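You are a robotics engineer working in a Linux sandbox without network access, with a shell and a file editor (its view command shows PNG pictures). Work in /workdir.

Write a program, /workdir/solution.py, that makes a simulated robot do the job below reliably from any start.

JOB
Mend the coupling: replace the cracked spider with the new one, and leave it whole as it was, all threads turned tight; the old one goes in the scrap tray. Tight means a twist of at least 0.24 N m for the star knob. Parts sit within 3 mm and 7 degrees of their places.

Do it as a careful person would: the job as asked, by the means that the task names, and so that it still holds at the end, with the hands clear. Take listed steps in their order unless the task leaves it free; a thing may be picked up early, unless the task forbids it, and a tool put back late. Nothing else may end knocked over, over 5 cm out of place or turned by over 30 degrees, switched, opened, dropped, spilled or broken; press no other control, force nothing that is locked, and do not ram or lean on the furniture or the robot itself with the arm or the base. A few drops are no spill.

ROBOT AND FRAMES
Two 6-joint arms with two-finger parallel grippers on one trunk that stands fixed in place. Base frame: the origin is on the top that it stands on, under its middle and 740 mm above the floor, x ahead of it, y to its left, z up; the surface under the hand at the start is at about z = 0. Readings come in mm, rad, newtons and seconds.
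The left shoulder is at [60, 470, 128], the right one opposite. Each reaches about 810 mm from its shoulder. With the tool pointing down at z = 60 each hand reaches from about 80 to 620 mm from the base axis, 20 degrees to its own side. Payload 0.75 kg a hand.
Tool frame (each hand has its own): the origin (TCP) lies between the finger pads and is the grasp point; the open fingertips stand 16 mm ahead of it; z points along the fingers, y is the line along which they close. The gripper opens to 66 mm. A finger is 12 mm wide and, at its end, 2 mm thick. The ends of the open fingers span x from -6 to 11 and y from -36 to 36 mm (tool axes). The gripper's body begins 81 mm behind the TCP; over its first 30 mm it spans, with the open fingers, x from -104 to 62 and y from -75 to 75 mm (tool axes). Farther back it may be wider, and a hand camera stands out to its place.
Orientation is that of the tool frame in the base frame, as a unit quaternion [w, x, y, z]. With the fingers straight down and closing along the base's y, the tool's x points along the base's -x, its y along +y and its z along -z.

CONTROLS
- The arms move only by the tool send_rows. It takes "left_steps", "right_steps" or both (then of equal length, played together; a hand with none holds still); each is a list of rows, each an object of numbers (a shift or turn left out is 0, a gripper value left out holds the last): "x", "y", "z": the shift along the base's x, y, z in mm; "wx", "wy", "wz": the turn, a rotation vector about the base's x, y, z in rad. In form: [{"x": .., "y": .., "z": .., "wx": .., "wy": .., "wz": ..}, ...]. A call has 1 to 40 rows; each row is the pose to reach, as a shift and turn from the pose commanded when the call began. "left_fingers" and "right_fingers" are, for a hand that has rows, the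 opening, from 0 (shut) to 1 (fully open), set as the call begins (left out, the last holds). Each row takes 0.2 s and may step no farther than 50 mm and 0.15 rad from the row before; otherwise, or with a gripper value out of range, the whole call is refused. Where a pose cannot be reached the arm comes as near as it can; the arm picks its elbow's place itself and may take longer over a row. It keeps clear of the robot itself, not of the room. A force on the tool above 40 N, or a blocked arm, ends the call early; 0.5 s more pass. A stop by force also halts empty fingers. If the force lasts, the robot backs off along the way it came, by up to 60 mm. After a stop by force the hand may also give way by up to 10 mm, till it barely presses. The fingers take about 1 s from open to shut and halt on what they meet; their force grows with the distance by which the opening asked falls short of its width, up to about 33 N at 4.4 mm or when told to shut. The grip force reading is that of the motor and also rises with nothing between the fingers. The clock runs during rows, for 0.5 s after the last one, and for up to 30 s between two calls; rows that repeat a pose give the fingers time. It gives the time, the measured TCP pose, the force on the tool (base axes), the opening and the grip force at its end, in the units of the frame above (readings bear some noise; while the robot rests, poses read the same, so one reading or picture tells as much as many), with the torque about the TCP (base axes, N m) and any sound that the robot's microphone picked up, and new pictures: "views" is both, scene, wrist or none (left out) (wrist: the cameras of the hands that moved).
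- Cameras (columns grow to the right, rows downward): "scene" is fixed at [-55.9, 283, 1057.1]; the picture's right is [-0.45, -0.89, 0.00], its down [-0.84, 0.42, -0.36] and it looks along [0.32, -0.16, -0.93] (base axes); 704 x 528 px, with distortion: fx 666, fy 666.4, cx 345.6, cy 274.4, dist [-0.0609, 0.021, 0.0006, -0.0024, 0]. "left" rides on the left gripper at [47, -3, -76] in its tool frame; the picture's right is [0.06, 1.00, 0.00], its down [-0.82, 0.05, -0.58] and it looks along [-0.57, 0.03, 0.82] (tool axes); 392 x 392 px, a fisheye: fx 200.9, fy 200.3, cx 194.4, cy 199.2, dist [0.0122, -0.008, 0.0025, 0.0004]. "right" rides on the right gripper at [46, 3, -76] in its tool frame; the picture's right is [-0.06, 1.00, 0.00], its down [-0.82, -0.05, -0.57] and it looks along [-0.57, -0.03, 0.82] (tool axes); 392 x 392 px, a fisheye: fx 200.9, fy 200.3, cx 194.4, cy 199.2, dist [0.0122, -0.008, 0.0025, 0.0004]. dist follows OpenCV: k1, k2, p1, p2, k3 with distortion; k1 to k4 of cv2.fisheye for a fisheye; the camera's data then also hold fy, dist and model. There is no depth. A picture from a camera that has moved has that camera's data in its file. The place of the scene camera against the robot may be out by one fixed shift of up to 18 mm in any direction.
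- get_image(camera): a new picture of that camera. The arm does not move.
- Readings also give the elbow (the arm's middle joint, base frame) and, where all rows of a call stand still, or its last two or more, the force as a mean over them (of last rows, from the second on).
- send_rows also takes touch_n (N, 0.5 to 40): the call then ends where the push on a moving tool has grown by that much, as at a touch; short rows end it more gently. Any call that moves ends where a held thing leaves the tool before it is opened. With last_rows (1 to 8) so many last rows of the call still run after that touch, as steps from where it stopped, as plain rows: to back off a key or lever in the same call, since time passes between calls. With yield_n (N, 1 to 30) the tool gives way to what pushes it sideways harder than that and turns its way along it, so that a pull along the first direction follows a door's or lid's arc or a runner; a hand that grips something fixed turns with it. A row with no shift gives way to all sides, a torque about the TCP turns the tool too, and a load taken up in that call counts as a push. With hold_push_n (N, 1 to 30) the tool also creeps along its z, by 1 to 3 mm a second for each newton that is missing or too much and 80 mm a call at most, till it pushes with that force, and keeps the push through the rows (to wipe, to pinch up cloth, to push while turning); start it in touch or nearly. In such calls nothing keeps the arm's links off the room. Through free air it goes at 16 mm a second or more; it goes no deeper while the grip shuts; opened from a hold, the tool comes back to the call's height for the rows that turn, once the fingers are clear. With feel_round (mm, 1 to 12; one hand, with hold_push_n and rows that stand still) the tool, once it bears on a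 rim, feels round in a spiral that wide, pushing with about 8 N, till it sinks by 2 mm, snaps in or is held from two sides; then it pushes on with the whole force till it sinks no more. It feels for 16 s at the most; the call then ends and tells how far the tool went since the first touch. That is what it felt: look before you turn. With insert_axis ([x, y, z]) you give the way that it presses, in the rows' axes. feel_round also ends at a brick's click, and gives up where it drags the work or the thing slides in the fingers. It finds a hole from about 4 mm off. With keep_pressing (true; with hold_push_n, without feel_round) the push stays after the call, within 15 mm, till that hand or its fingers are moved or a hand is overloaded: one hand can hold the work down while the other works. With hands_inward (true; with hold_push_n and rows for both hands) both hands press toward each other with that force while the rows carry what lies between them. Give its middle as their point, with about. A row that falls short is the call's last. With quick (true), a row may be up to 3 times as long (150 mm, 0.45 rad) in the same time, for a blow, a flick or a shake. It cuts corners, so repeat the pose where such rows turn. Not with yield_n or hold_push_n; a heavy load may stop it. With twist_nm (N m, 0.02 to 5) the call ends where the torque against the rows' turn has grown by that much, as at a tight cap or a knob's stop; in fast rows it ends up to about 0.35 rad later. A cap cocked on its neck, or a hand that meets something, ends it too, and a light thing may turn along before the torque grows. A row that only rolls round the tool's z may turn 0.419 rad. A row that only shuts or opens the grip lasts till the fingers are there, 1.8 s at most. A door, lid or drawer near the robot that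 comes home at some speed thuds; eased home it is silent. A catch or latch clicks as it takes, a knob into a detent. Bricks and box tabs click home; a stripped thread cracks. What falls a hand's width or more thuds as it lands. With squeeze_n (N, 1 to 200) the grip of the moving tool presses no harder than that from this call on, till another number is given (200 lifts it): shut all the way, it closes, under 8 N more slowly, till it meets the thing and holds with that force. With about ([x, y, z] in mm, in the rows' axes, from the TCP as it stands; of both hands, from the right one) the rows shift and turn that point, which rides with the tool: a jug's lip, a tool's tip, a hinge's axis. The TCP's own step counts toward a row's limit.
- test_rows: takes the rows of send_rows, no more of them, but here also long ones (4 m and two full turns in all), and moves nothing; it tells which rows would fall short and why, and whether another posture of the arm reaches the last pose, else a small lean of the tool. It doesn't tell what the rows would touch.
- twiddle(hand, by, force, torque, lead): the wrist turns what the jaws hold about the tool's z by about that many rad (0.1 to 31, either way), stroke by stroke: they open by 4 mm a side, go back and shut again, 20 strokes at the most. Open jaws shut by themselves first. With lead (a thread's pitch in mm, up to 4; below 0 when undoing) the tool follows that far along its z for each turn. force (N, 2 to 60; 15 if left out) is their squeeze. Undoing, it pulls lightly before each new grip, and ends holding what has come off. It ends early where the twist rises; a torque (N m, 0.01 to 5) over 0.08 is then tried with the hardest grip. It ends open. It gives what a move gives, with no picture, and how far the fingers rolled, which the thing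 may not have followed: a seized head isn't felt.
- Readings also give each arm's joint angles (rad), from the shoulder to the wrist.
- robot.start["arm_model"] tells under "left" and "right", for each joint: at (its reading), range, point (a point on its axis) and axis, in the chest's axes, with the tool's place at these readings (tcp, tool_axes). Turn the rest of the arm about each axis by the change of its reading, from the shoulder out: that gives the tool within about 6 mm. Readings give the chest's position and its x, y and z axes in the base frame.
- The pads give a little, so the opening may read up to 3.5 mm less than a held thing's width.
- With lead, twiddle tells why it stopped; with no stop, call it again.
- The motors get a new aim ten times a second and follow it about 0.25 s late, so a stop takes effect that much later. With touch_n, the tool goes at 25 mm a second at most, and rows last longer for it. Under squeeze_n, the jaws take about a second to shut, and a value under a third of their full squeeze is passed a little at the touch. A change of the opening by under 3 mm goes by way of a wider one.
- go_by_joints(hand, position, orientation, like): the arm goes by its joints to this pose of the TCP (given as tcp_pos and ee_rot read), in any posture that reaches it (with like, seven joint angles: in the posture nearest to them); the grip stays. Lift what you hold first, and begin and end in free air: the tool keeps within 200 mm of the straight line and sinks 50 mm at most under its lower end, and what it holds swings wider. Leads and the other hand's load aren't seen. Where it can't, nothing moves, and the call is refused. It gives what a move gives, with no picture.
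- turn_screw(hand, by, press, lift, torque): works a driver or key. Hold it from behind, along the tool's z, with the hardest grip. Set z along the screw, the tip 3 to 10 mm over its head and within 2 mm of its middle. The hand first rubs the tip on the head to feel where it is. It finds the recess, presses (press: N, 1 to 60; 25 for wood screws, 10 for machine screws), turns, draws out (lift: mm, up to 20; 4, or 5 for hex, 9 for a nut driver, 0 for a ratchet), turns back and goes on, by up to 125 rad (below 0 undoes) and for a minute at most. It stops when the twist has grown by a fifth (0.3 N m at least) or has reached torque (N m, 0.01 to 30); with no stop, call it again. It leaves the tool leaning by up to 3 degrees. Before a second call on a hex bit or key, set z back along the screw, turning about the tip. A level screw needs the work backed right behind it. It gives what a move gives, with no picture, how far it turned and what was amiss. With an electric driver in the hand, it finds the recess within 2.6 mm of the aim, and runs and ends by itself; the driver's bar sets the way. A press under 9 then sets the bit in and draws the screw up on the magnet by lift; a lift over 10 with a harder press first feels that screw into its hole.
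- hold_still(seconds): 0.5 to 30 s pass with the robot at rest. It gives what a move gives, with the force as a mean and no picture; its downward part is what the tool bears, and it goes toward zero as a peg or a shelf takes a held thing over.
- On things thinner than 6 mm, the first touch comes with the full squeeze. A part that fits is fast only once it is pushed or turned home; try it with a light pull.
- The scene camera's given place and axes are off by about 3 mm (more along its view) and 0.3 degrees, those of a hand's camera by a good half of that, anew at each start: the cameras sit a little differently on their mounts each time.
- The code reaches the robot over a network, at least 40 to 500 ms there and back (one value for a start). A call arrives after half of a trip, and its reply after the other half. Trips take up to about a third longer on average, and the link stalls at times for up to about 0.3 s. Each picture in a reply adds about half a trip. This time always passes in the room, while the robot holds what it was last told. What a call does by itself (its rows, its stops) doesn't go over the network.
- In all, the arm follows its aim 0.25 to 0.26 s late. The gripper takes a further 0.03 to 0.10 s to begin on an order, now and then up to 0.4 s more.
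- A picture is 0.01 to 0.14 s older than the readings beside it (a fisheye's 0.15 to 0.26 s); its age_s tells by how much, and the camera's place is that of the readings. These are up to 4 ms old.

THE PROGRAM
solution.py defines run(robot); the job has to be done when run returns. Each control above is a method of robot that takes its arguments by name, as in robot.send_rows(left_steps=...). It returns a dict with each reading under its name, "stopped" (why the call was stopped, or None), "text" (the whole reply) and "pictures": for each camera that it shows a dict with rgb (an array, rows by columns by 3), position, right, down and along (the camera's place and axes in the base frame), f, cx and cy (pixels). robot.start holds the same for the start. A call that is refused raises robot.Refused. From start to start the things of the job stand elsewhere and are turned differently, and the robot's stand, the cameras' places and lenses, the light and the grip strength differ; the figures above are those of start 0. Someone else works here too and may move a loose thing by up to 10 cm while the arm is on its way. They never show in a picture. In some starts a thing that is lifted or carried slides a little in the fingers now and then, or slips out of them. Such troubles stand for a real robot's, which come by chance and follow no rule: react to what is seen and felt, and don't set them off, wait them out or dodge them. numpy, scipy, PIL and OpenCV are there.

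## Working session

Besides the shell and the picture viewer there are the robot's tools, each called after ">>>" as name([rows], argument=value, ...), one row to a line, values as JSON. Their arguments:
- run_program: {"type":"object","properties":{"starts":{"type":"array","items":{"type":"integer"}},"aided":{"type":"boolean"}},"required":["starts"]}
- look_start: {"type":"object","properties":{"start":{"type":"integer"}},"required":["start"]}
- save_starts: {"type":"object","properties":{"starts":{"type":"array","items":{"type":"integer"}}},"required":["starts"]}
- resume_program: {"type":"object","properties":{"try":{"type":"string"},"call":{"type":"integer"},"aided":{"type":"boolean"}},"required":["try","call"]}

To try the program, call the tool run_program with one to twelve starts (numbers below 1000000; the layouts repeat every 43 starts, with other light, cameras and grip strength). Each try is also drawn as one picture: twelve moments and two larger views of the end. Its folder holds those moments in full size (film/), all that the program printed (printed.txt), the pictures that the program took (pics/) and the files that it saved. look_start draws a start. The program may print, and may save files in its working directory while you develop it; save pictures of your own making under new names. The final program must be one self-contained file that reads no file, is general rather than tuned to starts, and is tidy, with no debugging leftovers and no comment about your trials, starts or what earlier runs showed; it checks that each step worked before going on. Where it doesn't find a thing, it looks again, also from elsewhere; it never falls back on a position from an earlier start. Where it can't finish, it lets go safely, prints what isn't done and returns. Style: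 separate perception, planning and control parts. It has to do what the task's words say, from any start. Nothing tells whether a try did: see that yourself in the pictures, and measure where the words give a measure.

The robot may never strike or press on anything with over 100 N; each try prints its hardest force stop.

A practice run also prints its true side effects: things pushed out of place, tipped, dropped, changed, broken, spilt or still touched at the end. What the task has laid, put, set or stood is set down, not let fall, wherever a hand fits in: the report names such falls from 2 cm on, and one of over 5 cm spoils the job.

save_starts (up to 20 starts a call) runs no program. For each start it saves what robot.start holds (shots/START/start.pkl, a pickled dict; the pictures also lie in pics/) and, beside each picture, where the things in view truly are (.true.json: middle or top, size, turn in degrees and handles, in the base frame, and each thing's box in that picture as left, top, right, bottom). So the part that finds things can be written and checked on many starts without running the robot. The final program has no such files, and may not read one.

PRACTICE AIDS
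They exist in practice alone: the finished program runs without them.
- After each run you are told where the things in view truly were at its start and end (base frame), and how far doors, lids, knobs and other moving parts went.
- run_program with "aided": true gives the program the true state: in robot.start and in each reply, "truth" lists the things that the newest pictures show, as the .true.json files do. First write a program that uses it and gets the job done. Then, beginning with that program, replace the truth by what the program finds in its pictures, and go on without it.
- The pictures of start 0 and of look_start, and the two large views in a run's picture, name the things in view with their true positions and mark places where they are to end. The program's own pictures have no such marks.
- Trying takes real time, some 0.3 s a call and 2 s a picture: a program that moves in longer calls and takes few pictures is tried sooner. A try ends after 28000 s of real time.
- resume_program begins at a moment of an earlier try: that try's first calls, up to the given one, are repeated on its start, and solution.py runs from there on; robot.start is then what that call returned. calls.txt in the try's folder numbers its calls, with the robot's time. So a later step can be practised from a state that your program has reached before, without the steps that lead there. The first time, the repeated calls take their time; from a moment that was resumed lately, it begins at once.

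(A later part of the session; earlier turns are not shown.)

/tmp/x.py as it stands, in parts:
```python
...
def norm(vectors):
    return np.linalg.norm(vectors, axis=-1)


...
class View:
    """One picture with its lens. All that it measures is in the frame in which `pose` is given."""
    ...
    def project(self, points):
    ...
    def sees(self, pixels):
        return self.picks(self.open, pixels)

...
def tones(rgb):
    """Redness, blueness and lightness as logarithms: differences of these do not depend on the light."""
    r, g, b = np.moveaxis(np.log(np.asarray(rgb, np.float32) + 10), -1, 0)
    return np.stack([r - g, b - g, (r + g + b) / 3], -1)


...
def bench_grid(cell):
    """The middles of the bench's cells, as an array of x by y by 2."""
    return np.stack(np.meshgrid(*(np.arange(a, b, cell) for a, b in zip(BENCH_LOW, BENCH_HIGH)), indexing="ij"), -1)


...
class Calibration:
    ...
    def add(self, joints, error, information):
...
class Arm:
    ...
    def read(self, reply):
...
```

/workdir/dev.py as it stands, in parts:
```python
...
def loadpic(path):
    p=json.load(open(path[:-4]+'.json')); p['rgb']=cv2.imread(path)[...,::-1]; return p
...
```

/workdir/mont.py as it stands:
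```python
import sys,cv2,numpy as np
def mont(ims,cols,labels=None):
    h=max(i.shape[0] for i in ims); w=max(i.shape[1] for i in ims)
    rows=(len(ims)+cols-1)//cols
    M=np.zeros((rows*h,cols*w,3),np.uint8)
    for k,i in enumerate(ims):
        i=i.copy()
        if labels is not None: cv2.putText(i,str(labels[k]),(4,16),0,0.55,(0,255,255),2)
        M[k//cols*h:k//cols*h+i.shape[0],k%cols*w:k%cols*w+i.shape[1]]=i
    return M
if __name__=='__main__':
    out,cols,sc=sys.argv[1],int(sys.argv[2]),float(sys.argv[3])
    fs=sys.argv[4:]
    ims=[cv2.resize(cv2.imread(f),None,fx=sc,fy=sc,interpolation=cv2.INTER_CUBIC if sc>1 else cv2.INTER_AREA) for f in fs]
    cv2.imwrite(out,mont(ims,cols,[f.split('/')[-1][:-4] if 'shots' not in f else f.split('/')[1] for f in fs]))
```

View /workdir/v/h175.png

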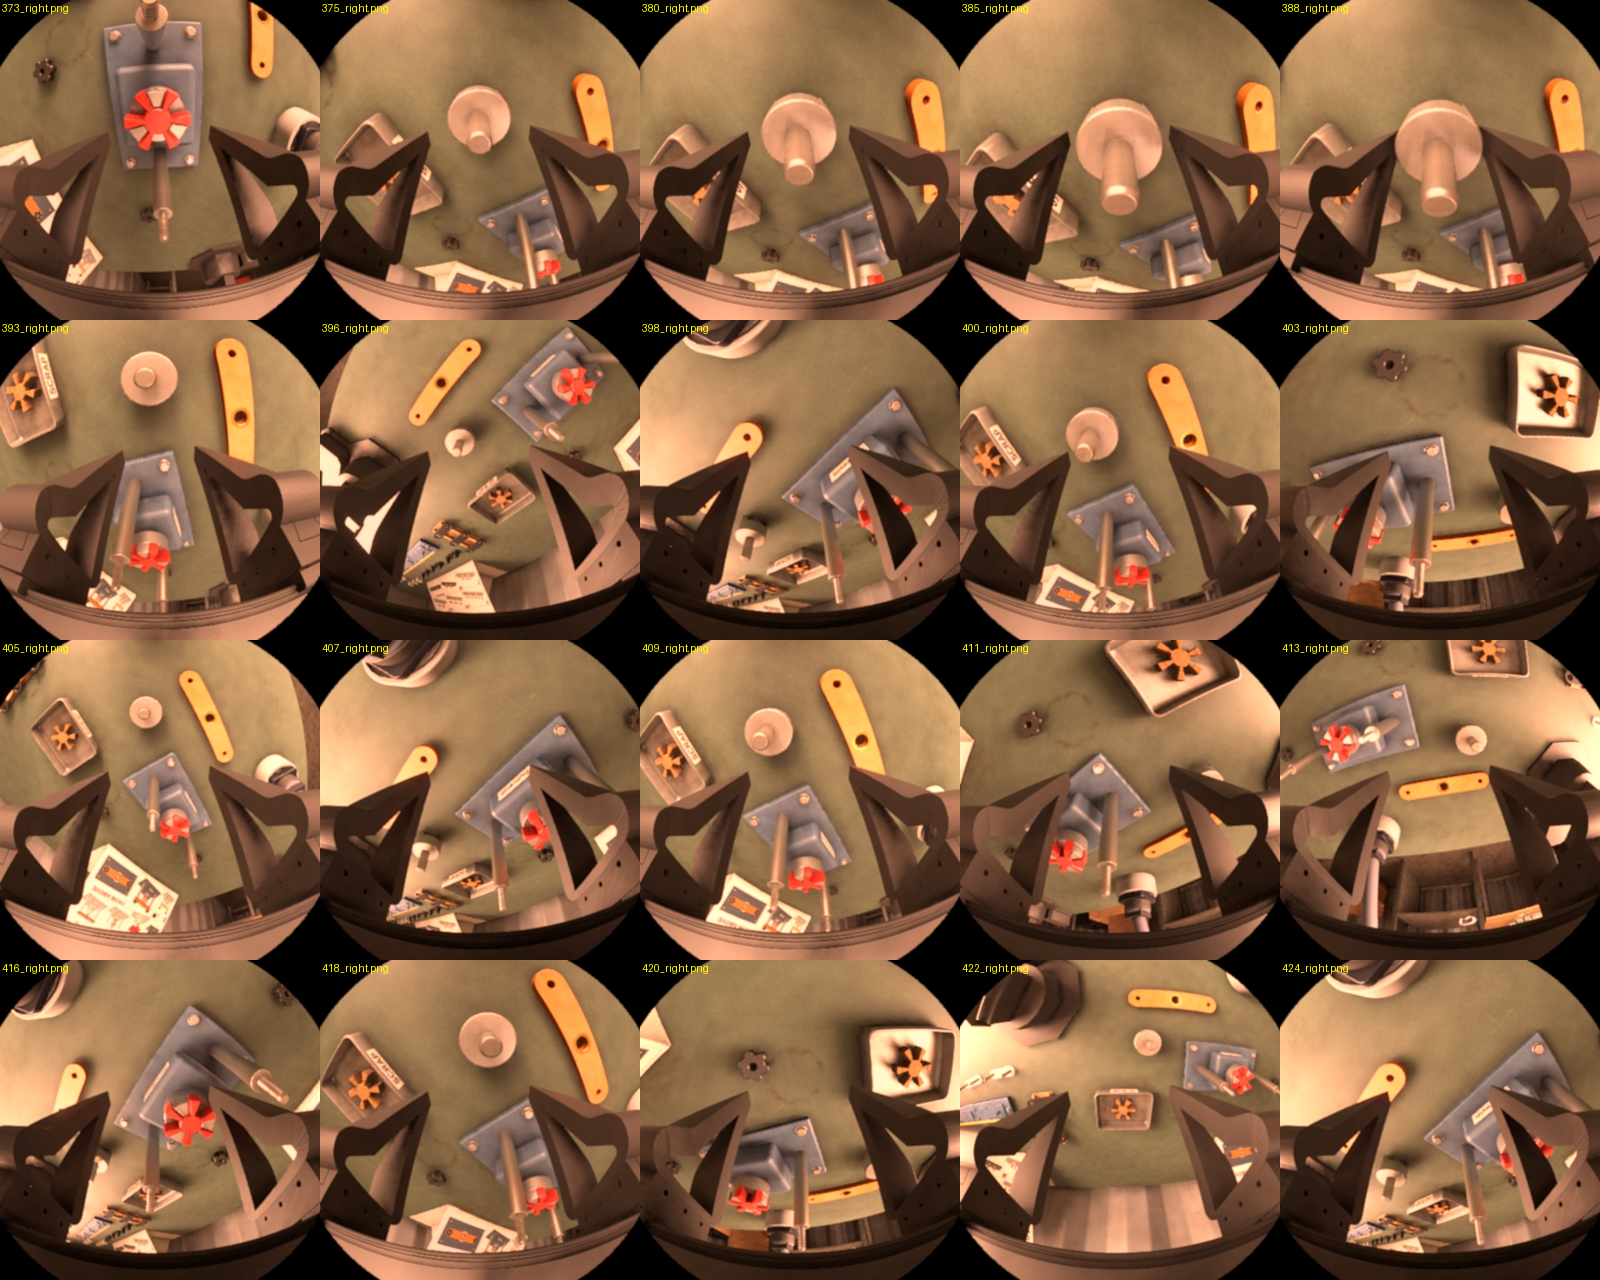

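```bash
cd /workdir && cat src/e_find.py; cat u1.py
```

```text
# ======================================================================================
# Perception, part 3: finding things on the bench by their colour and shape.
# ======================================================================================

BENCH_LOW, BENCH_HIGH, CELL = np.array([-120.0, -560.0]), np.array([700.0, 560.0]), 4.0


def bench_grid(cell):
    """The middles of the bench's cells, as an array of x by y by 2."""
    return np.stack(np.meshgrid(*(np.arange(a, b, cell) for a, b in zip(BENCH_LOW, BENCH_HIGH)), indexing="ij"), -1)


def cover(loops):
    """The bench's cells that lie inside the first of these outlines and outside the others."""
    loops = [np.rint((loop - BENCH_LOW)[:, ::-1] / CELL * 16).astype(np.int32) for loop in loops]
    return cv2.fillPoly(np.zeros(np.ceil((BENCH_HIGH - BENCH_LOW) / CELL).astype(int), np.uint8), loops, 1, shift=4) > 0


def shadow(points):
    """The bench's cells under the hull of these points."""
    return cover([cv2.convexHull(points[:, :2].astype(np.float32))[:, 0]])


def cell_of(points):
    cells = np.rint((np.clip(points[..., :2], BENCH_LOW, BENCH_HIGH - CELL) - BENCH_LOW) / CELL).astype(int)
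    return cells[..., 0], cells[..., 1]


def colour_mask(view, material):
    """The pixels that may show this material, with the light's cast judged from the mat."""
    red, blue, light = np.moveaxis(tones(cv2.GaussianBlur(view.rgb, (0, 0), 0.7)), -1, 0)
    greenish = view.open & (red + blue < -0.24) & (np.abs(red - blue) < 0.45) & (light > 3.3)
    usual = [np.median(tone[greenish]) for tone in (red, blue, light)] if greenish.sum() > 500 else TONES[MAT]
    warmth = red - blue - (usual[0] - usual[1]) + (TONES[MAT, 0] - TONES[MAT, 1])
    green = -(red + blue) / 2
    mat = (green > -0.27 * (usual[0] + usual[1])) & (np.abs(warmth - 0.06) < 0.25)
    if material == MAT:
        return mat
    if material == RED:
        return (warmth > 0.45) & (green < -0.15)
    if material in (ORANGE, BROWN):
        return (warmth > (0.6 if material == ORANGE else 0.4)) & (green > -0.15)
    grey = ~mat & (warmth > -0.2) & (warmth < 0.35)
    return grey if material == BLACK else grey & (light > usual[2] - 0.5)


def footprint(kind, yaw, cell, margin=0.0):
    """The part seen from above, as a square of cells."""
    half = int((kind.radius + 14) / cell)
    picture = np.zeros((2 * half + 1,) * 2, np.uint8)
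    for solid in kind.solids:
        cv2.fillPoly(picture, [np.rint(turned_2d(solid.outline, yaw)[:, ::-1] / cell + half).astype(np.int32)], 1)
    return ndimage.distance_transform_edt(picture == 0) * cell <= margin


def likely_places(view, kind, foot=0.0, count=3):
    """Upright poses at which the picture has the part's colour inside its outline and not around it."""
    cell = 3.0
    grid = bench_grid(cell)
    points = np.c_[grid.reshape(-1, 2), np.full(grid[..., 0].size, foot + 0.75 * kind.solids[0].z1)]
    pixels = view.project(points)
    seen = (view.sees(pixels) & (unit(points - view.eye)[:, 2] < -0.3)).reshape(grid.shape[:2])
    coloured = view.picks(colour_mask(view, kind.colour), pixels).reshape(seen.shape)
    coloured = np.where(seen, coloured, 0.3).astype(np.float32)
    yaws = np.arange(0, kind.symmetry - 1e-6, 10 * DEG) if kind is not HUB else [0.0]
    scores = []
    for yaw in yaws:
        inside, ring = footprint(kind, yaw, cell), footprint(kind, yaw, cell, 13) & ~footprint(kind, yaw, cell, 4)
        scores.append(cv2.filter2D(coloured, -1, (inside / inside.sum() - ring / ring.sum()).astype(np.float32)))
    score, best_yaw = np.max(scores, 0), np.argmax(scores, 0)
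    places = []
    while len(places) < count and score.max() > 0.3:
        at = np.unravel_index(score.argmax(), score.shape)
        places.append((float(score[at]), upright([*grid[at], foot], yaws[best_yaw[at]])))
        score[norm(grid - grid[at]) < kind.radius] = 0
    return places


def jaws_turn(views, positions):
    """The yaw of a hub that stands at a position in each view: its jaws are lighter than the shade between them."""
    outward = heading(np.arange(360) * DEG).T
    edges = np.zeros(360)
    for view, position in zip(views, positions):
        pixels = view.project(position + np.vstack([np.c_[25.7 * outward, np.full(360, z)] for z in (4, 6, 8, 10)]))
        light = tones(view.colours(pixels))[:, 2].reshape(-1, 360).mean(0)
        seen = view.sees(pixels).reshape(-1, 360).all(0)
        facing = np.clip(outward @ unit(view.eye[:2] - position[:2]) - 0.5, 0, 0.3) * seen
        edges += ndimage.gaussian_filter1d(light, 2, order=1, mode="wrap") * facing
    score = (np.roll(edges, JAW_HALF_ANGLE) - np.roll(edges, -JAW_HALF_ANGLE)).reshape(3, 120).sum(0)
    TRACE('jaws', score.argmax() - 60, score.max(), np.roll(score, -score.argmax())[12:-12].max())
    return (score.argmax() - 60) * DEG
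from dev import *
import dev,re,multiprocessing as mp
dev.TRACE=lambda *a:None
from t34 import TN,scene
def cases(run):
    L=open(f'runs/{run}/trace.txt').read().split('\n')
    if not any('identify upper hub' in l for l in L): return
    K=loadlooks(run); g0=[x for x in K if x['ground'] is not None][0]; seen=set()
    for l in L:
        m=re.match(r'\[(\d+)\] identify (upper hub) (\d) ',l)
        if not m or m[3]=='0': continue
        c,name,n=int(m[1]),m[2],int(m[3]); ks=[k for k in K if k['call']<=c][-n:]
        guess=apply(ks[0]['parts'][name][1],KINDS[name].solids[0].centre)
        tr=[t for k in ks for t in (k['truth'] or []) if t['name']==TN.get(name,name) and 'centre' in t and norm(np.array(t['centre'][:2])-guess[:2])<70]
        key=(name,tuple(np.round(guess/20)))
        if key in seen: continue
        seen.add(key); yield c,name,ks,(tr[0] if tr else None),g0,l
def one(run):
    cv2.setNumThreads(1); res=[]
    for c,name,ks,t,g0,l in cases(run):
        if (run=='020_start10' and c>330): continue
        V,b,part=scene(ks,g0,name); log=[]; dev.TRACE=lambda *a:log.append(a)
        ok=b.identify(V,part); a=[x for x in log if x[0]=='identify'][0]
        s=f"{run}[{c}] n{len(V)} "+(f"t{t['tilt']}" if t else 'none')+f" | {a[3]}"
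        if ok:
            mid=apply(part.pose,[0,0,37])
            s+=f" t{tilt_of(part.pose)/DEG:.0f}{'' if part.kind in part.kinds else 'P'}"+(f" d{norm(mid[:2]-t['centre'][:2]):.0f},{mid[2]-t['centre'][2]:.0f}" if t else '')
            if t and part.kind is HUB: s+=f" y{wrap(yaw_of(part.pose)-t['yaw']*DEG,120*DEG)/DEG:.0f}"
        res.append(s)
    return res
if __name__=='__main__':
    with mp.Pool(2) as p:
        R=sum(p.map(one,[d.split('/')[1] for d in sorted(glob.glob('runs/02*/looks.pkl'))],1),[])
    print('\n'.join(R))
```

```bash
cd /workdir && sed -n '325,345p' runs/030_start175/calls.txt | tr '\n' ';'; cat > u11.py <<'E'
exec(open('dev.py').read())
def TRACE(*a): pass
def mode(view):
    g=bench_grid(8.0).reshape(-1,2); g=g[(g[:,0]>60)&(g[:,0]<480)&(np.abs(g[:,1])<380)]
    px=view.project(np.c_[g,np.zeros(len(g))]); ok=view.sees(px)
    t=tones(cv2.GaussianBlur(view.rgb,(0,0),1.5))[np.rint(px[ok,1]).astype(int),np.rint(px[ok,0]).astype(int)]
    t=t[t[:,2]>3.6]
    if len(t)<50: return np.full(3,np.nan)
    d=norm(t[::4,None,:2]-t[None,::4,:2]); c=t[::4][(d<0.04).sum(1).argmax()]
    return np.median(t[norm(t[:,:2]-c[:2])<0.06],0)
if __name__=='__main__':
    rows=[]; seen=set()
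    for d in sorted(glob.glob('runs/0[12-3]*_start*'))[::-1]:
        s=d.split('start')[1]
        if s in seen: continue
        seen.add(s)
        for cam in('left','right','scene'):
            fs=sorted(glob.glob(f'{d}/pics/*_{cam}.png'))[:5]
            if not fs: continue
            M=np.array([mode(View(loadpic(f))) for f in fs]); m=np.nanmedian(M,0)
            rows.append((s,cam,m[0]-m[1],-(m[0]+m[1])/2,m[2],np.nanstd(M[:,0]-M[:,1]),np.nanstd(M[:,0]+M[:,1])/2))
    pickle.dump(rows,open('/tmp/casts.pkl','wb'))
    a=np.array([r[2:] for r in rows]); print(len(rows),'warmth green light sw sg'); print(np.nanpercentile(a,[0,1,5,25,50,75,95,99,100],axis=0))
    for key,rev in((2,True),(2,False),(3,False)):
        print([(r[0],r[1],round(r[2],2),round(r[3],2)) for r in sorted(rows,key=lambda r:r[key],reverse=rev)[:8]])
E
python3 u11.py 2>&1 | sed 's/np.float32//g'
```

```text
325 647.9 s send_rows;326 648.7 s send_rows;327 652.9 s send_rows;328 653.7 s send_rows;329 656.1 s send_rows;330 658.4 s send_rows;331 660.6 s send_rows;332 662.9 s send_rows;333 663.7 s send_rows;334 665.1 s send_rows;335 666.3 s send_rows;336 667.3 s send_rows;337 668.2 s send_rows;338 670.3 s send_rows;339 672.6 s send_rows;340 673.4 s send_rows;341 676.0 s send_rows;342 677.5 s send_rows;343 679.1 s send_rows;344 680.6 s send_rows;345 681.4 s send_rows;271 warmth green light sw sg
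[[-0.16  0.05  4.34  0.    0.  ]
 [-0.12  0.06  4.47  0.    0.  ]
 [-0.08  0.1   4.56  0.    0.  ]
 [ 0.    0.12  4.66  0.    0.  ]
 [ 0.05  0.13  4.75  0.    0.  ]
 [ 0.09  0.14  4.82  0.    0.  ]
 [ 0.15  0.15  4.96  0.01  0.01]
 [ 0.2   0.16  5.05  0.02  0.04]
 [ 0.63  0.17  5.13  0.04  0.06]]
[('175', 'right', (0.63), (0.07)), ('35', 'scene', (0.23), (0.12)), ('182', 'left', (0.21), (0.11)), ('147', 'right', (0.19), (0.13)), ('157', 'left', (0.18), (0.12)), ('151', 'scene', (0.18), (0.17)), ('175', 'scene', (0.18), (0.13)), ('35', 'left', (0.18), (0.12))]
[('23', 'right', (-0.16), (0.16)), ('23', 'left', (-0.14), (0.14)), ('97', 'left', (-0.12), (0.13)), ('38', 'scene', (-0.12), (0.14)), ('5', 'right', (-0.11), (0.13)), ('25', 'left', (-0.1), (0.12)), ('73', 'left', (-0.1), (0.11)), ('41', 'left', (-0.1), (0.12))]
[('15', 'scene', (0.1), (0.05)), ('95', 'scene', (0.09), (0.05)), ('25', 'scene', (-0.04), (0.06)), ('175', 'right', (0.63), (0.07)), ('183', 'scene', (0.04), (0.07)), ('146', 'right', (-0.04), (0.08)), ('31', 'scene', (-0.01), (0.08)), ('146', 'left', (-0.06), (0.08))]
```

```bash
cd /workdir && cmp solution.py bak/final030.py && echo same && wc -l solution.py src/*.py && cat src/e_find.py
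```

```text
same
  2274 solution.py
   213 src/a_geometry.py
   118 src/b_parts.py
   225 src/c_edges.py
    63 src/d_hand.py
    93 src/e_find.py
   374 src/f_bench.py
   327 src/g_plan.py
   198 src/h_arm.py
   430 src/i_job.py
   265 src/j_steps.py
  4580 total


# ======================================================================================
# Perception, part 3: finding things on the bench by their colour and shape.
# ======================================================================================

BENCH_LOW, BENCH_HIGH, CELL = np.array([-120.0, -560.0]), np.array([700.0, 560.0]), 4.0


def bench_grid(cell):
    """The middles of the bench's cells, as an array of x by y by 2."""
    return np.stack(np.meshgrid(*(np.arange(a, b, cell) for a, b in zip(BENCH_LOW, BENCH_HIGH)), indexing="ij"), -1)


def cover(loops):
    """The bench's cells that lie inside the first of these outlines and outside the others."""
    loops = [np.rint((loop - BENCH_LOW)[:, ::-1] / CELL * 16).astype(np.int32) for loop in loops]
    return cv2.fillPoly(np.zeros(np.ceil((BENCH_HIGH - BENCH_LOW) / CELL).astype(int), np.uint8), loops, 1, shift=4) > 0


def shadow(points):
    """The bench's cells under the hull of these points."""
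    return cover([cv2.convexHull(points[:, :2].astype(np.float32))[:, 0]])


def cell_of(points):
    cells = np.rint((np.clip(points[..., :2], BENCH_LOW, BENCH_HIGH - CELL) - BENCH_LOW) / CELL).astype(int)
    return cells[..., 0], cells[..., 1]


def colour_mask(view, material):
    """The pixels that may show this material, with the light's cast judged from the mat."""
    red, blue, light = np.moveaxis(tones(cv2.GaussianBlur(view.rgb, (0, 0), 0.7)), -1, 0)
    greenish = view.open & (red + blue < -0.24) & (np.abs(red - blue) < 0.45) & (light > 3.3)
    usual = [np.median(tone[greenish]) for tone in (red, blue, light)] if greenish.sum() > 500 else TONES[MAT]
    warmth = red - blue - (usual[0] - usual[1]) + (TONES[MAT, 0] - TONES[MAT, 1])
    green = -(red + blue) / 2
    mat = (green > -0.27 * (usual[0] + usual[1])) & (np.abs(warmth - 0.06) < 0.25)
    if material == MAT:
        return mat
    if material == RED:
        return (warmth > 0.45) & (green < -0.15)
    if material in (ORANGE, BROWN):
        return (warmth > (0.6 if material == ORANGE else 0.4)) & (green > -0.15)
    grey = ~mat & (warmth > -0.2) & (warmth < 0.35)
    return grey if material == BLACK else grey & (light > usual[2] - 0.5)


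def footprint(kind, yaw, cell, margin=0.0):
    """The part seen from above, as a square of cells."""
    half = int((kind.radius + 14) / cell)
    picture = np.zeros((2 * half + 1,) * 2, np.uint8)
    for solid in kind.solids:
        cv2.fillPoly(picture, [np.rint(turned_2d(solid.outline, yaw)[:, ::-1] / cell + half).astype(np.int32)], 1)
    return ndimage.distance_transform_edt(picture == 0) * cell <= margin


def likely_places(view, kind, foot=0.0, count=3):
    """Upright poses at which the picture has the part's colour inside its outline and not around it."""
    cell = 3.0
    grid = bench_grid(cell)
    points = np.c_[grid.reshape(-1, 2), np.full(grid[..., 0].size, foot + 0.75 * kind.solids[0].z1)]
    pixels = view.project(points)
    seen = (view.sees(pixels) & (unit(points - view.eye)[:, 2] < -0.3)).reshape(grid.shape[:2])
    coloured = view.picks(colour_mask(view, kind.colour), pixels).reshape(seen.shape)
    coloured = np.where(seen, coloured, 0.3).astype(np.float32)
    yaws = np.arange(0, kind.symmetry - 1e-6, 10 * DEG) if kind is not HUB else [0.0]
    scores = []
    for yaw in yaws:
        inside, ring = footprint(kind, yaw, cell), footprint(kind, yaw, cell, 13) & ~footprint(kind, yaw, cell, 4)
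        scores.append(cv2.filter2D(coloured, -1, (inside / inside.sum() - ring / ring.sum()).astype(np.float32)))
    score, best_yaw = np.max(scores, 0), np.argmax(scores, 0)
    places = []
    while len(places) < count and score.max() > 0.3:
        at = np.unravel_index(score.argmax(), score.shape)
        places.append((float(score[at]), upright([*grid[at], foot], yaws[best_yaw[at]])))
        score[norm(grid - grid[at]) < kind.radius] = 0
    return places


def jaws_turn(views, positions):
    """The yaw of a hub that stands at a position in each view: its jaws are lighter than the shade between them."""
    outward = heading(np.arange(360) * DEG).T
    edges = np.zeros(360)
    for view, position in zip(views, positions):
        pixels = view.project(position + np.vstack([np.c_[25.7 * outward, np.full(360, z)] for z in (4, 6, 8, 10)]))
        light = tones(view.colours(pixels))[:, 2].reshape(-1, 360).mean(0)
        seen = view.sees(pixels).reshape(-1, 360).all(0)
        facing = np.clip(outward @ unit(view.eye[:2] - position[:2]) - 0.5, 0, 0.3) * seen
        edges += ndimage.gaussian_filter1d(light, 2, order=1, mode="wrap") * facing
    score = (np.roll(edges, JAW_HALF_ANGLE) - np.roll(edges, -JAW_HALF_ANGLE)).reshape(3, 120).sum(0)
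    TRACE('jaws', score.argmax() - 60, score.max(), np.roll(score, -score.argmax())[12:-12].max())
    return (score.argmax() - 60) * DEG
```

```bash
cd /workdir && cat u11.py && cat dev.py && cat u1.py
```

```text
exec(open('dev.py').read())
def TRACE(*a): pass
def mode(view):
    g=bench_grid(8.0).reshape(-1,2); g=g[(g[:,0]>60)&(g[:,0]<480)&(np.abs(g[:,1])<380)]
    px=view.project(np.c_[g,np.zeros(len(g))]); ok=view.sees(px)
    t=tones(cv2.GaussianBlur(view.rgb,(0,0),1.5))[np.rint(px[ok,1]).astype(int),np.rint(px[ok,0]).astype(int)]
    t=t[t[:,2]>3.6]
    if len(t)<50: return np.full(3,np.nan)
    d=norm(t[::4,None,:2]-t[None,::4,:2]); c=t[::4][(d<0.04).sum(1).argmax()]
    return np.median(t[norm(t[:,:2]-c[:2])<0.06],0)
if __name__=='__main__':
    rows=[]; seen=set()
    for d in sorted(glob.glob('runs/0[12-3]*_start*'))[::-1]:
        s=d.split('start')[1]
        if s in seen: continue
        seen.add(s)
        for cam in('left','right','scene'):
            fs=sorted(glob.glob(f'{d}/pics/*_{cam}.png'))[:5]
            if not fs: continue
            M=np.array([mode(View(loadpic(f))) for f in fs]); m=np.nanmedian(M,0)
            rows.append((s,cam,m[0]-m[1],-(m[0]+m[1])/2,m[2],np.nanstd(M[:,0]-M[:,1]),np.nanstd(M[:,0]+M[:,1])/2))
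    pickle.dump(rows,open('/tmp/casts.pkl','wb'))
    a=np.array([r[2:] for r in rows]); print(len(rows),'warmth green light sw sg'); print(np.nanpercentile(a,[0,1,5,25,50,75,95,99,100],axis=0))
    for key,rev in((2,True),(2,False),(3,False)):
        print([(r[0],r[1],round(r[2],2),round(r[3],2)) for r in sorted(rows,key=lambda r:r[key],reverse=rev)[:8]])
import pickle,sys,glob,json,time,os
for _f in sorted(glob.glob('/workdir/src/*.py')): exec(compile(open(_f).read(),_f,'exec'))
np.set_printoptions(precision=2,suppress=True,linewidth=200)
from mont import mont
def draw(view,bodies,sc=3,others=(),edges=True):
    im=cv2.resize(view.rgb[...,::-1].astype(np.uint8),None,fx=sc,fy=sc,interpolation=cv2.INTER_CUBIC)
    m=cv2.resize(view.open.astype(np.uint8),None,fx=sc,fy=sc,interpolation=cv2.INTER_NEAREST)
    cs,_=cv2.findContours(m,cv2.RETR_LIST,cv2.CHAIN_APPROX_NONE); cv2.drawContours(im,cs,-1,(255,0,255),1)
    for b in bodies:
        o=outline_of(view,b,[x for x in list(bodies)+list(others) if x is not b])
        if len(o.points)==0: continue
        px,ac=o.in_picture(view,b.pose); off,w=find_edges(view,px,ac,o.steps,2)
        for p,f,ww in zip(px,off,w):
            c=(0,255,0) if ww>0.3 and abs(f)<1 else (0,0,255)
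            q=np.rint((p+0.5)*sc-0.5).astype(int); im[max(q[1],0):q[1]+2,max(q[0],0):q[0]+2]=c
    return im
def loadpic(path):
    p=json.load(open(path[:-4]+'.json')); p['rgb']=cv2.imread(path)[...,::-1]; return p
def loadlog(d):
    f=open(glob.glob(f'/workdir/runs/{d}*')[0]+'/log.pkl','rb'); out=[]
    try:
        while True: out.append(pickle.load(f))
    except (EOFError,pickle.UnpicklingError): pass
    return out
def TRACE(*a): print(*[round(x,2) if isinstance(x,float) else x for x in a])
KINDS={'left star knob':KNOB,'right star knob':KNOB,'bridge':BRIDGE,'upper hub':HUB,'cracked spider':OLD_SPIDER,'new spider':NEW_SPIDER,'scrap tray':TRAY}
def fat(r):
    for p in r['pictures'].values():
        if p['rgb'].ndim<3: p['rgb']=cv2.imdecode(p['rgb'],1)
    return r
def loadlooks(run):
    L=loadlog(run+'/..' if False else run) if False else None
    d='/workdir/runs/'+run; out=[]; L=[]
    for name,dst in (('log.pkl',L),('looks.pkl',out)):
        f=open(d+'/'+name,'rb')
        try:
            while True: dst.append(pickle.load(f))
        except (EOFError,pickle.UnpicklingError): pass
    for k in out: r=L[k['call']][2]; k['pic']=fat(r)['pictures'][k['side']]; k['truth']=r.get('truth'); k['run']=run
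    return out
def scene_of(k):
    v=View(k['pic']); v.pose=k['view']; hide_hand(v,k['tool'],k['width'])
    b=Bench(); b.set_frame(k['fixture']); b.whole=False
    for p in b.parts: p.state,p.pose=k['parts'][p.name]
    return v,b,{p.name:p for p in b.parts}
def crop(im,v,point,size,sc=3):
    x,y=(v.project(point)[0]*sc).astype(int); im=cv2.copyMakeBorder(im,size,size,size,size,cv2.BORDER_CONSTANT); return im[y+size//2:y+size//2+size,x+size//2:x+size//2+size]
from dev import *
import dev,re,multiprocessing as mp
dev.TRACE=lambda *a:None
from t34 import TN,scene
def cases(run):
    L=open(f'runs/{run}/trace.txt').read().split('\n')
    if not any('identify upper hub' in l for l in L): return
    K=loadlooks(run); g0=[x for x in K if x['ground'] is not None][0]; seen=set()
    for l in L:
        m=re.match(r'\[(\d+)\] identify (upper hub) (\d) ',l)
        if not m or m[3]=='0': continue
        c,name,n=int(m[1]),m[2],int(m[3]); ks=[k for k in K if k['call']<=c][-n:]
        guess=apply(ks[0]['parts'][name][1],KINDS[name].solids[0].centre)
        tr=[t for k in ks for t in (k['truth'] or []) if t['name']==TN.get(name,name) and 'centre' in t and norm(np.array(t['centre'][:2])-guess[:2])<70]
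        key=(name,tuple(np.round(guess/20)))
        if key in seen: continue
        seen.add(key); yield c,name,ks,(tr[0] if tr else None),g0,l
def one(run):
    cv2.setNumThreads(1); res=[]
    for c,name,ks,t,g0,l in cases(run):
        if (run=='020_start10' and c>330): continue
        V,b,part=scene(ks,g0,name); log=[]; dev.TRACE=lambda *a:log.append(a)
        ok=b.identify(V,part); a=[x for x in log if x[0]=='identify'][0]
        s=f"{run}[{c}] n{len(V)} "+(f"t{t['tilt']}" if t else 'none')+f" | {a[3]}"
        if ok:
            mid=apply(part.pose,[0,0,37])
            s+=f" t{tilt_of(part.pose)/DEG:.0f}{'' if part.kind in part.kinds else 'P'}"+(f" d{norm(mid[:2]-t['centre'][:2]):.0f},{mid[2]-t['centre'][2]:.0f}" if t else '')
            if t and part.kind is HUB: s+=f" y{wrap(yaw_of(part.pose)-t['yaw']*DEG,120*DEG)/DEG:.0f}"
        res.append(s)
    return res
if __name__=='__main__':
    with mp.Pool(2) as p:
        R=sum(p.map(one,[d.split('/')[1] for d in sorted(glob.glob('runs/02*/looks.pkl'))],1),[])
    print('\n'.join(R))
```

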